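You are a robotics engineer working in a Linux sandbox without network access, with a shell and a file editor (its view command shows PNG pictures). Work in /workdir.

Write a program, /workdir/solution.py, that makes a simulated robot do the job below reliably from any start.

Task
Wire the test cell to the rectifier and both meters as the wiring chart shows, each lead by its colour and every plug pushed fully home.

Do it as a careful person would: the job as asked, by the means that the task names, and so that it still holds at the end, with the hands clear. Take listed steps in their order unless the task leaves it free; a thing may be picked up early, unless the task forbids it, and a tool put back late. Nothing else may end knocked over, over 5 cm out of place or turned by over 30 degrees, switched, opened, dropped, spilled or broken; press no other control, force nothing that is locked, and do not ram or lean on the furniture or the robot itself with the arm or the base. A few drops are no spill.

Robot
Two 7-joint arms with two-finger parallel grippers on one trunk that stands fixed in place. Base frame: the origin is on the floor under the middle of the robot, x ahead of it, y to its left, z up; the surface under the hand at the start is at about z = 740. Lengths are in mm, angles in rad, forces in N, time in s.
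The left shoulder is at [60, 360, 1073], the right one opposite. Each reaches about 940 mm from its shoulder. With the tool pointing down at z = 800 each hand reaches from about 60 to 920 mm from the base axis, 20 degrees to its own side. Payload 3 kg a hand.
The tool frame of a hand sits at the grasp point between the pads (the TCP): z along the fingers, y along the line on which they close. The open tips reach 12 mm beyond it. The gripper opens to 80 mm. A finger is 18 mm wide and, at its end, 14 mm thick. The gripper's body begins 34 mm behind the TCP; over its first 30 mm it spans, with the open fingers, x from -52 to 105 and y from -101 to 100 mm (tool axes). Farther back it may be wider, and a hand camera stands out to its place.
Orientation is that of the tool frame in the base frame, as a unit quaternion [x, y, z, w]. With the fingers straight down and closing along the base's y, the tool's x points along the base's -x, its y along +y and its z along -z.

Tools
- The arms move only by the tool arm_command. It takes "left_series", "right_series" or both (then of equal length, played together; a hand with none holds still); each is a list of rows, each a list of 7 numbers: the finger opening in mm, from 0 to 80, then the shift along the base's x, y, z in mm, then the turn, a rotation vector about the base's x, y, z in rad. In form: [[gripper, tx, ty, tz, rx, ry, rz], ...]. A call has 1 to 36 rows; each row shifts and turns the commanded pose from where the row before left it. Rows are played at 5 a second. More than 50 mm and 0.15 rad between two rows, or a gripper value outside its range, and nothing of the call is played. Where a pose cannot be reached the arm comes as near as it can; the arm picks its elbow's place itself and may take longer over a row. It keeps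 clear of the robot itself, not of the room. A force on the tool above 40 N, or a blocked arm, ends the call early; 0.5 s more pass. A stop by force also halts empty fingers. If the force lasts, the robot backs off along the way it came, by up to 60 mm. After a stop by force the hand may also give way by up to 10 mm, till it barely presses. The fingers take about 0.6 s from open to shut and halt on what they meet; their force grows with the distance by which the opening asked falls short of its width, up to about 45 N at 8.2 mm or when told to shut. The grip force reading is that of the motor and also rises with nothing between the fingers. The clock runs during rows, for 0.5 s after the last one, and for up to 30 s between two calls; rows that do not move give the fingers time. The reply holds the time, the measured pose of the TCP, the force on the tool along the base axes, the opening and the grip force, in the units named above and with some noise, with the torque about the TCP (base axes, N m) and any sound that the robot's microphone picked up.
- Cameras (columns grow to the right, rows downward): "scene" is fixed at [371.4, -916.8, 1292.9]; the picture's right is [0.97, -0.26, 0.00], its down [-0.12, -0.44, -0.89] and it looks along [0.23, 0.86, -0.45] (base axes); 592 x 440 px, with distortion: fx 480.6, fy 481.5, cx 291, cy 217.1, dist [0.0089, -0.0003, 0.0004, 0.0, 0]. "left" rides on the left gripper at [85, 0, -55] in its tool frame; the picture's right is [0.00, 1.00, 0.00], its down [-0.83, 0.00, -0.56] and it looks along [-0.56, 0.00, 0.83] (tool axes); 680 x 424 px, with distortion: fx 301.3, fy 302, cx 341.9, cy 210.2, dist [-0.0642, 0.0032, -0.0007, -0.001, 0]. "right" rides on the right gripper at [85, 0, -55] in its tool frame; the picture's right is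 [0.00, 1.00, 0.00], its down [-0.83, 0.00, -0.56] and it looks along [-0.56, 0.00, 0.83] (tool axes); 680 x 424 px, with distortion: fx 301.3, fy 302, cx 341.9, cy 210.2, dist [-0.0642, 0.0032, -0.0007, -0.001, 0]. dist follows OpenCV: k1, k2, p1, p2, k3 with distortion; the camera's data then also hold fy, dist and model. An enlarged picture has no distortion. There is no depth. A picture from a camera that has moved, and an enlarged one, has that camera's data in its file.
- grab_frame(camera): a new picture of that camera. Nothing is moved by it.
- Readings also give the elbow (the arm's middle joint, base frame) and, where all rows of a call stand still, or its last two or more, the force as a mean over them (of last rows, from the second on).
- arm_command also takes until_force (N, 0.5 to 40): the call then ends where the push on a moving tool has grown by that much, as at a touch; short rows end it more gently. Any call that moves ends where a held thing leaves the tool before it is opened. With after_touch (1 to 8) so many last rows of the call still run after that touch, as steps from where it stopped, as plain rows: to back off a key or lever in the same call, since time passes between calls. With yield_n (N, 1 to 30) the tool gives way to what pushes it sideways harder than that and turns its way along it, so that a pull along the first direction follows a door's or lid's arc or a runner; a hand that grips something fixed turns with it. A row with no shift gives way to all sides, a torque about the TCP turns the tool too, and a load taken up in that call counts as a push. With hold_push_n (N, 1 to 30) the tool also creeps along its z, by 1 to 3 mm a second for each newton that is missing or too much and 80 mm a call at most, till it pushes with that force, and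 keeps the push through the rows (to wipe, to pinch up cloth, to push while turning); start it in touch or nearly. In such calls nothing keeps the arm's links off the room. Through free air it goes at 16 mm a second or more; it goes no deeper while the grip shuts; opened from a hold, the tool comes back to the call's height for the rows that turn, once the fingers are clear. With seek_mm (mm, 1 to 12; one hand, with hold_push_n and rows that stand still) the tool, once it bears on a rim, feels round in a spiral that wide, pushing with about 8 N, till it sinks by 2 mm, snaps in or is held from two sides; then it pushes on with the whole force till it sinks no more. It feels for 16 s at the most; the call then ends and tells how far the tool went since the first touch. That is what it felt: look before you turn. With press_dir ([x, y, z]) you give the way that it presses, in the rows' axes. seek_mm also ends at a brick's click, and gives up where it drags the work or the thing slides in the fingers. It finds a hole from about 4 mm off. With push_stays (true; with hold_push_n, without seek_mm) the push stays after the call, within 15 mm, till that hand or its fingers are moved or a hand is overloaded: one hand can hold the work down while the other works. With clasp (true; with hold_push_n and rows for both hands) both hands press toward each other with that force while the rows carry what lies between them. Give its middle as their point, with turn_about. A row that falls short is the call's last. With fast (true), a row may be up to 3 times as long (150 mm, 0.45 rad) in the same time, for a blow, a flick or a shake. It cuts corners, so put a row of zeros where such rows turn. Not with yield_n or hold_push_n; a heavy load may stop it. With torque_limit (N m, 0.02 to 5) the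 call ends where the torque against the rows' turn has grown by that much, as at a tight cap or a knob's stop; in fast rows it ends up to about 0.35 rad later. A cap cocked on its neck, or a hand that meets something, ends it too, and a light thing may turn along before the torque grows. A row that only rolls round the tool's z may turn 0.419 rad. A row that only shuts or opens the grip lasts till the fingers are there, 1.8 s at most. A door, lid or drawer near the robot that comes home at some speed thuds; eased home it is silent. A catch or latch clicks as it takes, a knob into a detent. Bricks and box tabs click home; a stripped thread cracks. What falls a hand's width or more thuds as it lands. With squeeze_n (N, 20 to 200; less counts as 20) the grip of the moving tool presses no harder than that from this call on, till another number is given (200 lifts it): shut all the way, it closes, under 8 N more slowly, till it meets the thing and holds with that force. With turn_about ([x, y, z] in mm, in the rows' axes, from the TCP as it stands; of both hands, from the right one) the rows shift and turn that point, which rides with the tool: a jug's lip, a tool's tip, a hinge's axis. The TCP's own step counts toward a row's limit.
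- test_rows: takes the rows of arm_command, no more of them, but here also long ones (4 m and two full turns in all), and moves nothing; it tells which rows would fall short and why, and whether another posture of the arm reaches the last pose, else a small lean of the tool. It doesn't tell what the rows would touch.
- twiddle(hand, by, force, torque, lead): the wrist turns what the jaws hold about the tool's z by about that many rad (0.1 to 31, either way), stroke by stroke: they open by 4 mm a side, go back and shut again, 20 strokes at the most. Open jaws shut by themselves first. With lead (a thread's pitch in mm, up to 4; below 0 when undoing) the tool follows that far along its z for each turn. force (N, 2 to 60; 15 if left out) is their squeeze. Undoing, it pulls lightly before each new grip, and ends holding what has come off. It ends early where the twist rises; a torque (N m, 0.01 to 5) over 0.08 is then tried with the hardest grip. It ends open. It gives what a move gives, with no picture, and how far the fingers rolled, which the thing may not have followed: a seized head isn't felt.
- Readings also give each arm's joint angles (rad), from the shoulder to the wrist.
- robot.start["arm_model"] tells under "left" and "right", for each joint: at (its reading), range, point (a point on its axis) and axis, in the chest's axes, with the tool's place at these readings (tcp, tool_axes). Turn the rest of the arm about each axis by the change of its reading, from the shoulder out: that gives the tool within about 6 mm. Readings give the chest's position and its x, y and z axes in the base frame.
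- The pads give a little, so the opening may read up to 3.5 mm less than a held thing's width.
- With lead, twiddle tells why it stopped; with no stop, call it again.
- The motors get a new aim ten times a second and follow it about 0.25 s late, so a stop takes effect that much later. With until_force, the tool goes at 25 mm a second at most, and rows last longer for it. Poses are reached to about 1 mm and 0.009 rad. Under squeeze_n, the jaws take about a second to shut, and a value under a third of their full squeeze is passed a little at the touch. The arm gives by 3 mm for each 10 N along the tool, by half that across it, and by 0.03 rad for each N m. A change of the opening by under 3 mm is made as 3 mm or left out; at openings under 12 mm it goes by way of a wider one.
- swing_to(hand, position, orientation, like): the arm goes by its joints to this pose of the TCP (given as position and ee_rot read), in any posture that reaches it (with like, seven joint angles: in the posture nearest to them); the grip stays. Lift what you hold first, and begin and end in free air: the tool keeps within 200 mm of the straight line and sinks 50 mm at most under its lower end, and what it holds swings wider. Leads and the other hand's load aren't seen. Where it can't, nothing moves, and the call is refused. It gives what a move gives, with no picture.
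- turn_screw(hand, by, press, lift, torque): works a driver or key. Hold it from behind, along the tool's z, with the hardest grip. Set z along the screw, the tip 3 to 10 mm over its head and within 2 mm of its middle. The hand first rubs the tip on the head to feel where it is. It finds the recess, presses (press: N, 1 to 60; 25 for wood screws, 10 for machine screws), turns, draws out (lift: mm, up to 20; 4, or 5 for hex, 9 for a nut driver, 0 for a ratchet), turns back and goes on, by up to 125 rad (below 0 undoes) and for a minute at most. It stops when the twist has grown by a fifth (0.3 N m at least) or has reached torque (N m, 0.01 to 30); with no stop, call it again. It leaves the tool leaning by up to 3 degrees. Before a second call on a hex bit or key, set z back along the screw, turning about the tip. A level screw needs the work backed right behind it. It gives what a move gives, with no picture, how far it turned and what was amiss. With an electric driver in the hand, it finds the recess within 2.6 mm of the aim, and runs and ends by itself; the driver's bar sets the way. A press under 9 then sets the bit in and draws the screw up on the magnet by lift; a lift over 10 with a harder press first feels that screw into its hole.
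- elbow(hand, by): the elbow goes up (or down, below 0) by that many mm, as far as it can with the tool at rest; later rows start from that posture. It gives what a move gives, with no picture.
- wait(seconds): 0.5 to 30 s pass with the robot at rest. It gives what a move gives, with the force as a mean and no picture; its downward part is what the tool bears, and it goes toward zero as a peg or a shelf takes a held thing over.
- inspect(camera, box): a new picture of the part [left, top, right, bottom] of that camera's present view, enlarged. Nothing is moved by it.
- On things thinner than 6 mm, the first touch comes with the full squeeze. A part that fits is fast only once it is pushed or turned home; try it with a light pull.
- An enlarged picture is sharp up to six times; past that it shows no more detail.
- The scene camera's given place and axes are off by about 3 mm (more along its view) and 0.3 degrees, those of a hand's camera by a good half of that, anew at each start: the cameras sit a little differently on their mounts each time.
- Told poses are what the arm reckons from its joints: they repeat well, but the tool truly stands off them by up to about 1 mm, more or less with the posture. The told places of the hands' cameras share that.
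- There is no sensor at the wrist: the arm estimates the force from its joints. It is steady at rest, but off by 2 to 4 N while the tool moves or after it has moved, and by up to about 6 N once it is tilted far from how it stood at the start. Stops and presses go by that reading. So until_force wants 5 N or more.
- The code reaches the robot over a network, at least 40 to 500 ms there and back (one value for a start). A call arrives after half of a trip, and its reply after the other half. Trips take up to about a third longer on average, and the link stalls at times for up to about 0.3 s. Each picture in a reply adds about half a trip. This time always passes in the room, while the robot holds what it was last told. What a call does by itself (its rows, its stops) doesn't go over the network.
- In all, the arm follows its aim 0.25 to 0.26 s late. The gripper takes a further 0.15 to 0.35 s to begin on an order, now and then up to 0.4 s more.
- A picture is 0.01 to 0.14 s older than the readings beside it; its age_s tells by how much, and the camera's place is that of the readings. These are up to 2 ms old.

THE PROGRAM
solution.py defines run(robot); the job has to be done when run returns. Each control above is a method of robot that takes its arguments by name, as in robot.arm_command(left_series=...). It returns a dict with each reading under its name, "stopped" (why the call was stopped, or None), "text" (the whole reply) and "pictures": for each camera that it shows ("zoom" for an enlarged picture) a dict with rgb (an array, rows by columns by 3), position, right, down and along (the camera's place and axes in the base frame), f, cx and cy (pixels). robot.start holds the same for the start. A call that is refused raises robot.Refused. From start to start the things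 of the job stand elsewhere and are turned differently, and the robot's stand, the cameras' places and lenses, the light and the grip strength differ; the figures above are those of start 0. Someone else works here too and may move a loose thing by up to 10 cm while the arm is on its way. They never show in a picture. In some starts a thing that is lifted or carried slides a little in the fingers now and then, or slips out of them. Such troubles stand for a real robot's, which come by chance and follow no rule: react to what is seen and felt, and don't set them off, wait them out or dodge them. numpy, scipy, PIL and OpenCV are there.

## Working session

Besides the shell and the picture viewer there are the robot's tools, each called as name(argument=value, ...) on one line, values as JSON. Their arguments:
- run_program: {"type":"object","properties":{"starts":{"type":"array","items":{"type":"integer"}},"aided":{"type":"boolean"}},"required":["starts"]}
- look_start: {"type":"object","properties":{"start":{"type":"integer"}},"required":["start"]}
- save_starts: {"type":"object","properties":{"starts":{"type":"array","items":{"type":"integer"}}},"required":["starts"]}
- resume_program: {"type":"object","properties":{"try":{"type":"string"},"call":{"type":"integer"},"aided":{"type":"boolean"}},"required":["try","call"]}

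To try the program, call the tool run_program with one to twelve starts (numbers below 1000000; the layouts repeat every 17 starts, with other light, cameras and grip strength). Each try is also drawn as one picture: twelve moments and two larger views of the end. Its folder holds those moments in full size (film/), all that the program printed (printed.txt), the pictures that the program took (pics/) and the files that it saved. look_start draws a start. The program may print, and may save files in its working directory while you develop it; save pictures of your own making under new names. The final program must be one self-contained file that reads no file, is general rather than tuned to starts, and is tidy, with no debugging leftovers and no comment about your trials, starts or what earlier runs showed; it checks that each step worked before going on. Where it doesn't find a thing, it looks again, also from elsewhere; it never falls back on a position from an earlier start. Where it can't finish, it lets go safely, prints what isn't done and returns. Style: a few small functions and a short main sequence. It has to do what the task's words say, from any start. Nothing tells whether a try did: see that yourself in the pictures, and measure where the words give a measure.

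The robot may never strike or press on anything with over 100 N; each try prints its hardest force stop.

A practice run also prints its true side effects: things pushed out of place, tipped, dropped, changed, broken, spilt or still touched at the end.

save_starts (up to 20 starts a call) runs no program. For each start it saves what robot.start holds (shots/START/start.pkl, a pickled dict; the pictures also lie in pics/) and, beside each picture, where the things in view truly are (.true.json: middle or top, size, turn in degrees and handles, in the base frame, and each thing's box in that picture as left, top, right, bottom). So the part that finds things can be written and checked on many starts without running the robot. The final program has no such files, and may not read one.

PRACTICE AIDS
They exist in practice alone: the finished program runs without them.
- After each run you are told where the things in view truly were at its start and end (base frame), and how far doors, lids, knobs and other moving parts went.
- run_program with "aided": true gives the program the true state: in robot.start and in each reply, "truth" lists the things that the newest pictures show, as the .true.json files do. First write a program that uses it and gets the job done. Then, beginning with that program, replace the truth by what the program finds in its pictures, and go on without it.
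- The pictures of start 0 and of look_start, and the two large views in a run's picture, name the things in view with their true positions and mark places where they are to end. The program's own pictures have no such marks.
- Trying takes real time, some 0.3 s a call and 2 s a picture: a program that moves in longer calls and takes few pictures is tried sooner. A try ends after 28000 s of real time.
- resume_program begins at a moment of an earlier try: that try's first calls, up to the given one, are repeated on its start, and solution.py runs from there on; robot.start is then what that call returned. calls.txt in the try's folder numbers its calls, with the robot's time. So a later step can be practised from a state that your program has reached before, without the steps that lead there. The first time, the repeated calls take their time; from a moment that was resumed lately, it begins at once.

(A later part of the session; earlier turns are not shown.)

run_program(starts=[9851,10382,10904,11425,11954,12482,13015,13545])

```text
start 9851: the program ran to its end; ended at 630 s after 326 calls; force stops 0; side effects: none; picture: runs/017_start9851/film.png
truly, at the start (base frame, mm): black lead middle [559.0, 110.0, 743.0]; black plug middle [538.0, 386.0, 746.0], turned 94.0 degrees; black plug middle [591.0, -165.0, 746.0], turned 104.0 degrees; yellow lead middle [561.0, -54.0, 743.0]; yellow plug middle [547.0, 153.0, 746.0], turned 86.0 degrees; yellow plug middle [577.0, -260.0, 746.0], turned 114.0 degrees; orange lead middle [645.0, -37.0, 743.0]; orange plug middle [645.0, 140.0, 746.0], turned 70.0 degrees; orange plug middle [647.0, -214.0, 746.0], turned 114.0 degrees; blue lead middle [667.0, -194.0, 743.0]; blue plug middle [704.0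, -31.0, 746.0], turned 157.0 degrees; blue plug middle [630.0, -357.0, 746.0], turned 131.0 degrees; red lead middle [675.0, 104.0, 743.0]; red plug middle [695.0, 270.0, 746.0], turned 89.0 degrees; red plug middle [655.0, -62.0, 746.0], turned 102.0 degrees
truly, at the end (base frame, mm): black lead middle [623.0, 101.0, 759.0]; black plug middle [730.0, 285.0, 788.0], turned 11.0 degrees; black plug middle [730.0, -86.0, 788.0], turned 108.0 degrees; yellow lead middle [630.0, -240.0, 763.0]; yellow plug middle [730.0, -144.0, 788.0], turned -84.0 degrees; yellow plug middle [730.0, -337.0, 788.0], turned 115.0 degrees; orange lead middle [637.0, 11.0, 764.0]; orange plug middle [730.0, 53.0, 788.0], turned 83.0 degrees; orange plug middle [730.0, -28.0, 788.0], turned 102.0 degrees; blue lead middle [641.0, -245.0, 767.0]; blue plug middle [730.0, -283.0, 788.0], turned -88.0 degrees; blue plug middle [730.0, -202.0, 788.0], turned 96.0 degrees; red lead middle [642.0, 155.0, 766.0]; red plug middle [730.0, 205.0, 788.0], turned 25.0 degrees; red plug middle [730.0, 107.0, 788.0], turned -97.0 degrees
All ten plugs are home.

start 10382: the program ran to its end; ended at 668 s after 370 calls; force stops 0; side effects: none; picture: runs/017_start10382/film.png
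truly, at the start (base frame, mm): black lead middle [485.0, -62.0, 743.0]; black plug middle [503.0, 214.0, 746.0], turned 89.0 degrees; black plug middle [467.0, -338.0, 746.0], turned 97.0 degrees; yellow lead middle [540.0, -71.0, 743.0]; yellow plug middle [566.0, 135.0, 746.0], turned 83.0 degrees; yellow plug middle [514.0, -276.0, 746.0], turned 150.0 degrees; orange lead middle [602.0, 61.0, 743.0]; orange plug middle [611.0, 238.0, 746.0], turned 18.0 degrees; orange plug middle [593.0, -116.0, 746.0], turned 155.0 degrees; blue lead middle [662.0, -126.0, 743.0]; blue plug middle [629.0, 38.0, 746.0], turned -177.0 degrees; blue plug middle [696.0, -289.0, 746.0], turned 160.0 degrees; red lead middle [692.0, 170.0, 743.0]; red plug middle [708.0, 336.0, 746.0], turned -85.0 degrees; red plug middle [675.0, 4.0, 746.0], turned -166.0 degrees; masking cap middle [624.0, 530.0, 768.0], turned -90.0 degrees
truly, at the end (base frame, mm): black lead middle [623.0, 102.0, 760.0]; black plug middle [730.0, 285.0, 788.0], turned 44.0 degrees; black plug middle [730.0, -86.0, 788.0], turned 138.0 degrees; yellow lead middle [630.0, -240.0, 762.0]; yellow plug middle [730.0, -144.0, 788.0], turned -45.0 degrees; yellow plug middle [730.0, -337.0, 788.0], turned -109.0 degrees; orange lead middle [637.0, 12.0, 765.0]; orange plug middle [730.0, 53.0, 788.0], turned 69.0 degrees; orange plug middle [730.0, -28.0, 788.0], turned 113.0 degrees; blue lead middle [641.0, -244.0, 765.0]; blue plug middle [730.0, -202.0, 788.0], turned 5.0 degrees; blue plug middle [730.0, -283.0, 788.0], turned -177.0 degrees; red lead middle [642.0, 155.0, 768.0]; red plug middle [730.0, 107.0, 788.0], turned 75.0 degrees; red plug middle [730.0, 205.0, 788.0], turned -130.0 degrees
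All ten plugs are home.

start 10904: the program ran to its end; ended at 566 s after 311 calls; force stops 0; side effects: none; picture: runs/017_start10904/film.png
truly, at the start (base frame, mm): black lead middle [543.0, 130.0, 743.0]; black plug middle [604.0, 401.0, 746.0], turned 80.0 degrees; black plug middle [483.0, -140.0, 746.0], turned 88.0 degrees; yellow lead middle [662.0, 75.0, 743.0]; yellow plug middle [614.0, 276.0, 746.0], turned -133.0 degrees; yellow plug middle [706.0, -127.0, 746.0], turned -122.0 degrees; orange lead middle [644.0, 215.0, 744.0]; orange plug middle [669.0, 390.0, 746.0], turned 120.0 degrees; orange plug middle [618.0, 40.0, 746.0], turned -70.0 degrees; blue lead middle [738.0, -37.0, 743.0]; blue plug middle [758.0, 129.0, 746.0], turned 164.0 degrees; blue plug middle [718.0, -203.0, 746.0], turned 141.0 degrees; red lead middle [711.0, 275.0, 743.0]; red plug middle [710.0, 442.0, 746.0], turned -79.0 degrees; red plug middle [712.0, 108.0, 746.0], turned -160.0 degrees
truly, at the end (base frame, mm): black lead middle [673.0, 200.0, 760.0]; black plug middle [780.0, 385.0, 788.0], turned -25.0 degrees; black plug middle [780.0, 14.0, 788.0], turned 110.0 degrees; yellow lead middle [680.0, -140.0, 763.0]; yellow plug middle [780.0, -44.0, 788.0], turned -70.0 degrees; yellow plug middle [780.0, -237.0, 788.0], turned -147.0 degrees; orange lead middle [686.0, 111.0, 765.0]; orange plug middle [780.0, 72.0, 788.0], turned 62.0 degrees; orange plug middle [780.0, 153.0, 788.0], turned -142.0 degrees; blue lead middle [691.0, -143.0, 766.0]; blue plug middle [780.0, -102.0, 788.0], turned -30.0 degrees; blue plug middle [780.0, -183.0, 788.0], turned 105.0 degrees; red lead middle [692.0, 255.0, 766.0]; red plug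 middle [780.0, 305.0, 788.0], turned -87.0 degrees; red plug middle [780.0, 207.0, 788.0], turned -106.0 degrees
All ten plugs are home.

start 11425: the program ran to its end; ended at 648 s after 328 calls; force stops 0; side effects: none; picture: runs/017_start11425/film.png
truly, at the start (base frame, mm): black lead middle [497.0, 107.0, 743.0]; black plug middle [519.0, 383.0, 746.0], turned 88.0 degrees; black plug middle [474.0, -169.0, 746.0], turned 96.0 degrees; yellow lead middle [566.0, 53.0, 743.0]; yellow plug middle [611.0, 255.0, 746.0], turned 75.0 degrees; yellow plug middle [520.0, -149.0, 746.0], turned 98.0 degrees; orange lead middle [573.0, 220.0, 744.0]; orange plug middle [572.0, 397.0, 746.0], turned 142.0 degrees; orange plug middle [583.0, 43.0, 747.0], turned -85.0 degrees; blue lead middle [637.0, -140.0, 743.0]; blue plug middle [639.0, 27.0, 746.0], turned 171.0 degrees; blue plug middle [636.0, -307.0, 746.0], turned 148.0 degrees; red lead middle [705.0, 283.0, 743.0]; red plug middle [699.0, 449.0, 746.0], turned -78.0 degrees; red plug middle [711.0, 116.0, 746.0], turned -159.0 degrees; masking cap middle [580.0, 630.0, 768.0], turned -90.0 degrees
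truly, at the end (base frame, mm): black lead middle [623.0, 200.0, 759.0]; black plug middle [730.0, 385.0, 788.0], turned 72.0 degrees; black plug middle [730.0, 14.0, 788.0], turned -138.0 degrees; yellow lead middle [630.0, -139.0, 763.0]; yellow plug middle [730.0, -44.0, 788.0], turned -12.0 degrees; yellow plug middle [730.0, -237.0, 788.0], turned 91.0 degrees; orange lead middle [637.0, 112.0, 765.0]; orange plug middle [730.0, 153.0, 788.0], turned -73.0 degrees; orange plug middle [730.0, 72.0, 788.0], turned -101.0 degrees; blue lead middle [641.0, -144.0, 765.0]; blue plug middle [730.0, -102.0, 788.0], turned -78.0 degrees; blue plug middle [730.0, -183.0, 788.0], turned 113.0 degrees; red lead middle [643.0, 255.0, 766.0]; red plug middle [730.0, 207.0, 788.0], turned 74.0 degrees; red plug middle [730.0, 305.0, 788.0], turned 90.0 degrees
All ten plugs are home.

start 11954: the program ran to its end; ended at 604 s after 313 calls; force stops 0; side effects: none; picture: runs/017_start11954/film.png
truly, at the start (base frame, mm): black lead middle [607.0, 175.0, 743.0]; black plug middle [635.0, 451.0, 746.0], turned 86.0 degrees; black plug middle [586.0, -101.0, 746.0], turned 94.0 degrees; yellow lead middle [561.0, -63.0, 743.0]; yellow plug middle [512.0, 138.0, 746.0], turned 118.0 degrees; yellow plug middle [615.0, -263.0, 746.0], turned 166.0 degrees; orange lead middle [529.0, 72.0, 745.0]; orange plug middle [590.0, 237.0, 746.0], turned 15.0 degrees; orange plug middle [486.0, -99.0, 746.0], turned 149.0 degrees; blue lead middle [664.0, -169.0, 743.0]; blue plug middle [660.0, -2.0, 746.0], turned 172.0 degrees; blue plug middle [668.0, -336.0, 746.0], turned 150.0 degrees; red lead middle [734.0, 183.0, 743.0]; red plug middle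 [716.0, 349.0, 746.0], turned -73.0 degrees; red plug middle [753.0, 17.0, 746.0], turned -154.0 degrees
truly, at the end (base frame, mm): black lead middle [673.0, 150.0, 759.0]; black plug middle [780.0, 335.0, 788.0], turned 63.0 degrees; black plug middle [780.0, -36.0, 788.0], turned -94.0 degrees; yellow lead middle [680.0, -190.0, 762.0]; yellow plug middle [780.0, -94.0, 788.0], turned -80.0 degrees; yellow plug middle [780.0, -287.0, 788.0], turned 156.0 degrees; orange lead middle [687.0, 62.0, 765.0]; orange plug middle [780.0, 103.0, 788.0], turned 85.0 degrees; orange plug middle [780.0, 22.0, 788.0], turned -115.0 degrees; blue lead middle [691.0, -194.0, 765.0]; blue plug middle [780.0, -152.0, 788.0], turned -11.0 degrees; blue plug middle [780.0, -233.0, 788.0], turned 176.0 degrees; red lead middle [692.0, 204.0, 767.0]; red plug middle [780.0, 157.0, 788.0], turned 71.0 degrees; red plug middle [780.0, 255.0, 788.0], turned -120.0 degrees
All ten plugs are home.

start 12482: the program ran to its end; ended at 544 s after 307 calls; force stops 0; side effects: none; picture: runs/017_start12482/film.png
truly, at the start (base frame, mm): black lead middle [430.0, 122.0, 743.0]; black plug middle [444.0, 398.0, 746.0], turned 90.0 degrees; black plug middle [415.0, -155.0, 746.0], turned 98.0 degrees; yellow lead middle [577.0, -60.0, 743.0]; yellow plug middle [513.0, 137.0, 746.0], turned -79.0 degrees; yellow plug middle [640.0, -257.0, 746.0], turned 168.0 degrees; orange lead middle [524.0, 135.0, 743.0]; orange plug middle [502.0, 311.0, 746.0], turned 31.0 degrees; orange plug middle [546.0, -41.0, 746.0], turned 156.0 degrees; blue lead middle [613.0, 6.0, 743.0]; blue plug middle [643.0, 170.0, 746.0], turned -173.0 degrees; blue plug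 middle [589.0, -159.0, 746.0], turned -109.0 degrees; red lead middle [623.0, 133.0, 745.0]; red plug middle [622.0, 300.0, 746.0], turned 64.0 degrees; red plug middle [645.0, -31.0, 747.0], turned -75.0 degrees; masking cap middle [486.0, 580.0, 768.0], turned -90.0 degrees
truly, at the end (base frame, mm): black lead middle [573.0, 150.0, 759.0]; black plug middle [680.0, 335.0, 788.0], turned -35.0 degrees; black plug middle [680.0, -36.0, 788.0], turned -146.0 degrees; yellow lead middle [580.0, -191.0, 763.0]; yellow plug middle [680.0, -94.0, 788.0], turned -75.0 degrees; yellow plug middle [680.0, -287.0, 788.0], turned -146.0 degrees; orange lead middle [587.0, 63.0, 765.0]; orange plug middle [680.0, 103.0, 788.0], turned -90.0 degrees; orange plug middle [680.0, 22.0, 788.0], turned 106.0 degrees; blue lead middle [593.0, -193.0, 765.0]; blue plug middle [680.0, -233.0, 788.0], turned -76.0 degrees; blue plug middle [680.0, -152.0, 788.0], turned 108.0 degrees; red lead middle [593.0, 201.0, 767.0]; red plug middle [680.0, 157.0, 788.0], turned -90.0 degrees; red plug middle [680.0, 255.0, 788.0], turned -107.0 degrees
All ten plugs are home.

start 13015: the program ran to its end; ended at 569 s after 331 calls; force stops 1, the hardest at 40 N; side effects: none; picture: runs/017_start13015/film.png
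truly, at the start (base frame, mm): black lead middle [430.0, -13.0, 743.0]; black plug middle [452.0, 263.0, 746.0], turned 88.0 degrees; black plug middle [408.0, -289.0, 746.0], turned 96.0 degrees; yellow lead middle [658.0, 4.0, 743.0]; yellow plug middle [660.0, 210.0, 746.0], turned 82.0 degrees; yellow plug middle [682.0, -201.0, 746.0], turned 103.0 degrees; orange lead middle [609.0, 136.0, 743.0]; orange plug middle [629.0, 312.0, 746.0], turned -12.0 degrees; orange plug middle [592.0, -40.0, 746.0], turned 169.0 degrees; blue lead middle [620.0, -121.0, 743.0]; blue plug middle [622.0, 46.0, 746.0], turned 170.0 degrees; blue plug middle [617.0, -288.0, 746.0], turned 149.0 degrees; red lead middle [694.0, 175.0, 743.0]; red plug middle [683.0, 342.0, 746.0], turned -76.0 degrees; red plug middle [706.0, 8.0, 746.0], turned -157.0 degrees; masking cap middle [536.0, 580.0, 768.0], turned -90.0 degrees
truly, at the end (base frame, mm): black lead middle [623.0, 150.0, 759.0]; black plug middle [730.0, 335.0, 788.0], turned -44.0 degrees; black plug middle [730.0, -36.0, 788.0], turned 115.0 degrees; yellow lead middle [630.0, -191.0, 762.0]; yellow plug middle [730.0, -94.0, 788.0], turned 68.0 degrees; yellow plug middle [730.0, -287.0, 788.0], turned -117.0 degrees; orange lead middle [637.0, 62.0, 765.0]; orange plug middle [730.0, 103.0, 788.0], turned 75.0 degrees; orange plug middle [730.0, 22.0, 788.0], turned 104.0 degrees; blue lead middle [641.0, -194.0, 767.0]; blue plug middle [730.0, -233.0, 788.0], turned 72.0 degrees; blue plug middle [730.0, -152.0, 788.0], turned -110.0 degrees; red lead middle [642.0, 205.0, 766.0]; red plug middle [730.0, 255.0, 788.0], turned 67.0 degrees; red plug middle [730.0, 157.0, 788.0], turned 97.0 degrees
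All ten plugs are home.

start 13545: the program ran to its end; ended at 649 s after 351 calls; force stops 0; side effects: none; picture: runs/017_start13545/film.png
truly, at the start (base frame, mm): black lead middle [501.0, -29.0, 743.0]; black plug middle [476.0, 247.0, 746.0], turned 98.0 degrees; black plug middle [527.0, -305.0, 746.0], turned 106.0 degrees; yellow lead middle [570.0, -68.0, 743.0]; yellow plug middle [580.0, 139.0, 746.0], turned 88.0 degrees; yellow plug middle [560.0, -275.0, 746.0], turned 154.0 degrees; orange lead middle [625.0, 131.0, 743.0]; orange plug middle [619.0, 308.0, 746.0], turned 23.0 degrees; orange plug middle [632.0, -46.0, 746.0], turned 160.0 degrees; blue lead middle [711.0, -88.0, 743.0]; blue plug middle [681.0, 76.0, 746.0], turned -179.0 degrees; blue plug middle [742.0, -252.0, 746.0], turned 159.0 degrees; red lead middle [713.0, 188.0, 743.0]; red plug middle [702.0, 355.0, 746.0], turned -76.0 degrees; red plug middle [723.0, 21.0, 746.0], turned -157.0 degrees
truly, at the end (base frame, mm): black lead middle [672.0, 147.0, 760.0]; black plug middle [780.0, -36.0, 788.0], turned 83.0 degrees; black plug middle [780.0, 335.0, 788.0], turned 159.0 degrees; yellow lead middle [680.0, -190.0, 763.0]; yellow plug middle [780.0, -94.0, 788.0], turned -83.0 degrees; yellow plug middle [780.0, -287.0, 788.0], turned -98.0 degrees; orange lead middle [688.0, 63.0, 764.0]; orange plug middle [780.0, 103.0, 788.0], turned 60.0 degrees; orange plug middle [780.0, 22.0, 788.0], turned 135.0 degrees; blue lead middle [692.0, -194.0, 766.0]; blue plug middle [780.0, -233.0, 788.0], turned 19.0 degrees; blue plug middle [780.0, -152.0, 788.0], turned -158.0 degrees; red lead middle [692.0, 204.0, 768.0]; red plug middle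 [780.0, 157.0, 788.0], turned -74.0 degrees; red plug middle [780.0, 255.0, 788.0], turned -101.0 degrees
Trying anew: the orange plug isn't in its socket.
All ten plugs are home.
```

```bash
cd /workdir && md5sum solution.py runs/01[67]*/solution.py | cut -c1-32 | sort | uniq -c; python3 - <<'E'
import glob,cv2,numpy as np,re,os
ims=[]
for d in sorted(glob.glob('runs/01[67]*')):
    z=sorted(glob.glob(d+'/pics/*_zoom.png'))[-2:]
    im=np.hstack([cv2.resize(cv2.imread(f)[::-1,::-1],(320,200))[:130] for f in z]).copy()
    cv2.putText(im,d.split('start')[1],(4,122),0,0.6,(0,255,0),2); ims.append(im)
ims.append(ims[0]*0)
cv2.imwrite('view/a.png',np.vstack([np.hstack(ims[k:k+3]) for k in range(0,18,3)]))
E
for r in 016_start7751 017_start13015 017_start13545; do echo == $r; grep -v -E '^[0-9]+ [0-9.]+ s [a-z_]+$' runs/$r/calls.txt | cut -c1-160 | sed 's/^[0-9]* [0-9.]* s //' | sort | uniq -c | sort -rn | head -5; done; ls runs/017_start13545/pics | head -4; ls runs/017_start13545/pics | grep -c png
```

```text
     18 97606468776fb7a2bcc41c7e1c8497ab
== 016_start7751
== 017_start13015
== 017_start13545
000_left.json
000_left.png
000_right.json
000_right.png
55
```

View /workdir/view/a.png

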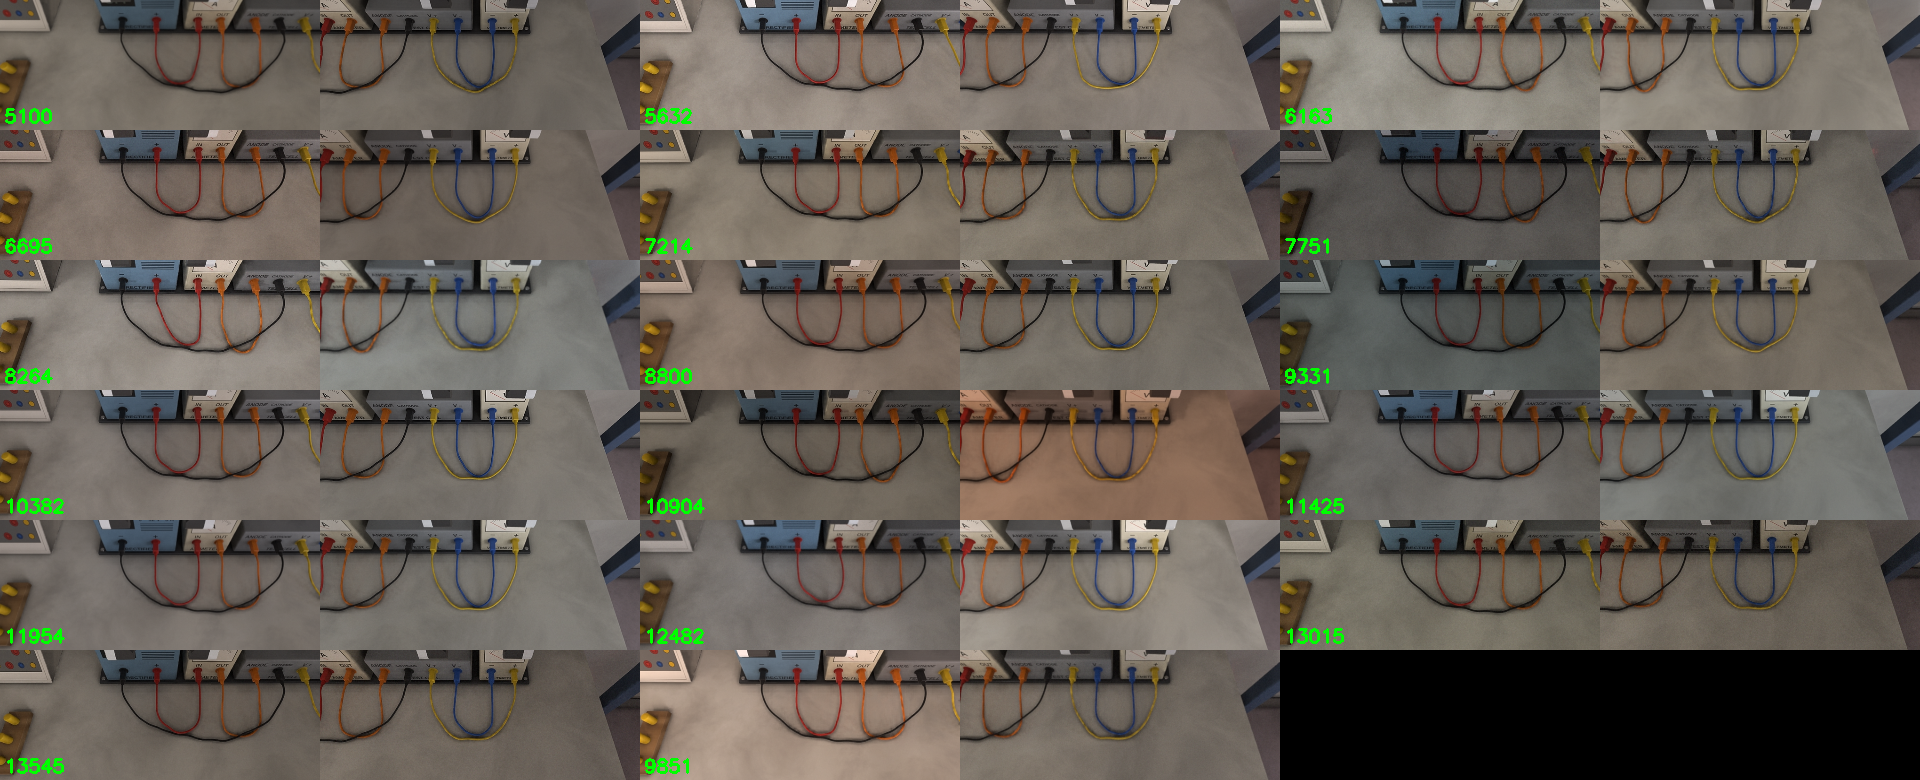

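```bash
cd /workdir && md5sum solution.py && wc -l solution.py && python3 -c "import ast;ast.parse(open('solution.py').read());print('parses')" && grep -nE "open\(|truth|pickle|np\.load|imread|imwrite|\.save\(" solution.py; sed -n 1,60p solution.py
```

```text
97606468776fb7a2bcc41c7e1c8497ab  solution.py
1050 solution.py
parses
"""Wire the test cell: each lead joins the two sockets of its colour, as the chart shows.

The hand cameras find the row of sockets and the loose plugs. A lead's first plug is hoisted till
the whole lead hangs and is brought down so that the second plug lands where it is easy to take.
Each plug is aimed by a picture of it in the fingers and pushed until it has snapped in and yields
no more. Plugs that there is no room to grip are raked out. The bench is looked at anew after every
step. Lengths are in mm, angles in rad, forces in N.
"""
import contextlib
import functools
import itertools
from dataclasses import dataclass, field, replace

import cv2
import numpy as np
from numpy.linalg import norm
from scipy.optimize import least_squares
from scipy.spatial.transform import Rotation

UP = np.array([0.0, 0.0, 1.0])
DEG = np.pi / 180
BENCH = 740.0               # roughly; the true level is felt

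# The leads, and their sockets along the row of instruments, counted from the voltmeter's end.
HUES = {"red": 2, "orange": 25, "yellow": 48, "blue": 222}
COLOURS = [*HUES, "black"]
CABLES = {"red": 280, "orange": 300, "yellow": 360, "blue": 280, "black": 500}
SOCKETS = [("yellow", 0), ("blue", 54), ("blue", 135), ("yellow", 193), ("black", 251),
           ("orange", 309), ("orange", 390), ("red", 444), ("red", 542), ("black", 622)]
SOCKET_HEIGHT, MID_ROW = 48.0, 311.0
BOARD = (-55.0, 700.0)      # along the row: what the instruments and their board take up
WORKPLACE = (-225.0, 825.0)  # along the row: the part of the bench that belongs to this job
LOOP = 185.0                # how far a wired lead hangs out in front of its sockets

# A plug: its square body, the pin ahead of it and the sleeve behind it.
HALF_WIDTH, HALF_BODY, PIN, SLEEVE = 6.5, 15.0, 18.0, 10.0
PLUG_LENGTH = 45.0          # from the body's rear face to the pin's tip
SEATED = 14.0               # from the face to the middle of a plug that is home

# The hand, in its tool frame.
CAMERA = np.array([85.0, 0.0, -55.0])
HEEL = np.array([9.0, 0.0, 12.0])       # the fingers' lowest edge while the hand leans forward
EASY_JOINTS = [0.1, 0.3, 0.1, 2.1, 0.0, 1.0, 0.2]   # the elbow up and a little ahead of the shoulder
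TILT = 28 * DEG                         # the lean at which the hand clears both bench and instruments


def heading(yaw):
    return np.array([np.cos(yaw), np.sin(yaw), 0.0])


def level_axes(yaw):
    """Ahead, to the left and up, as rows."""
    return np.array([heading(yaw), heading(yaw + np.pi / 2), UP])


def wrap(angle):
    return (angle + np.pi) % (2 * np.pi) - np.pi


def attitude(yaw, tilt=TILT):
```

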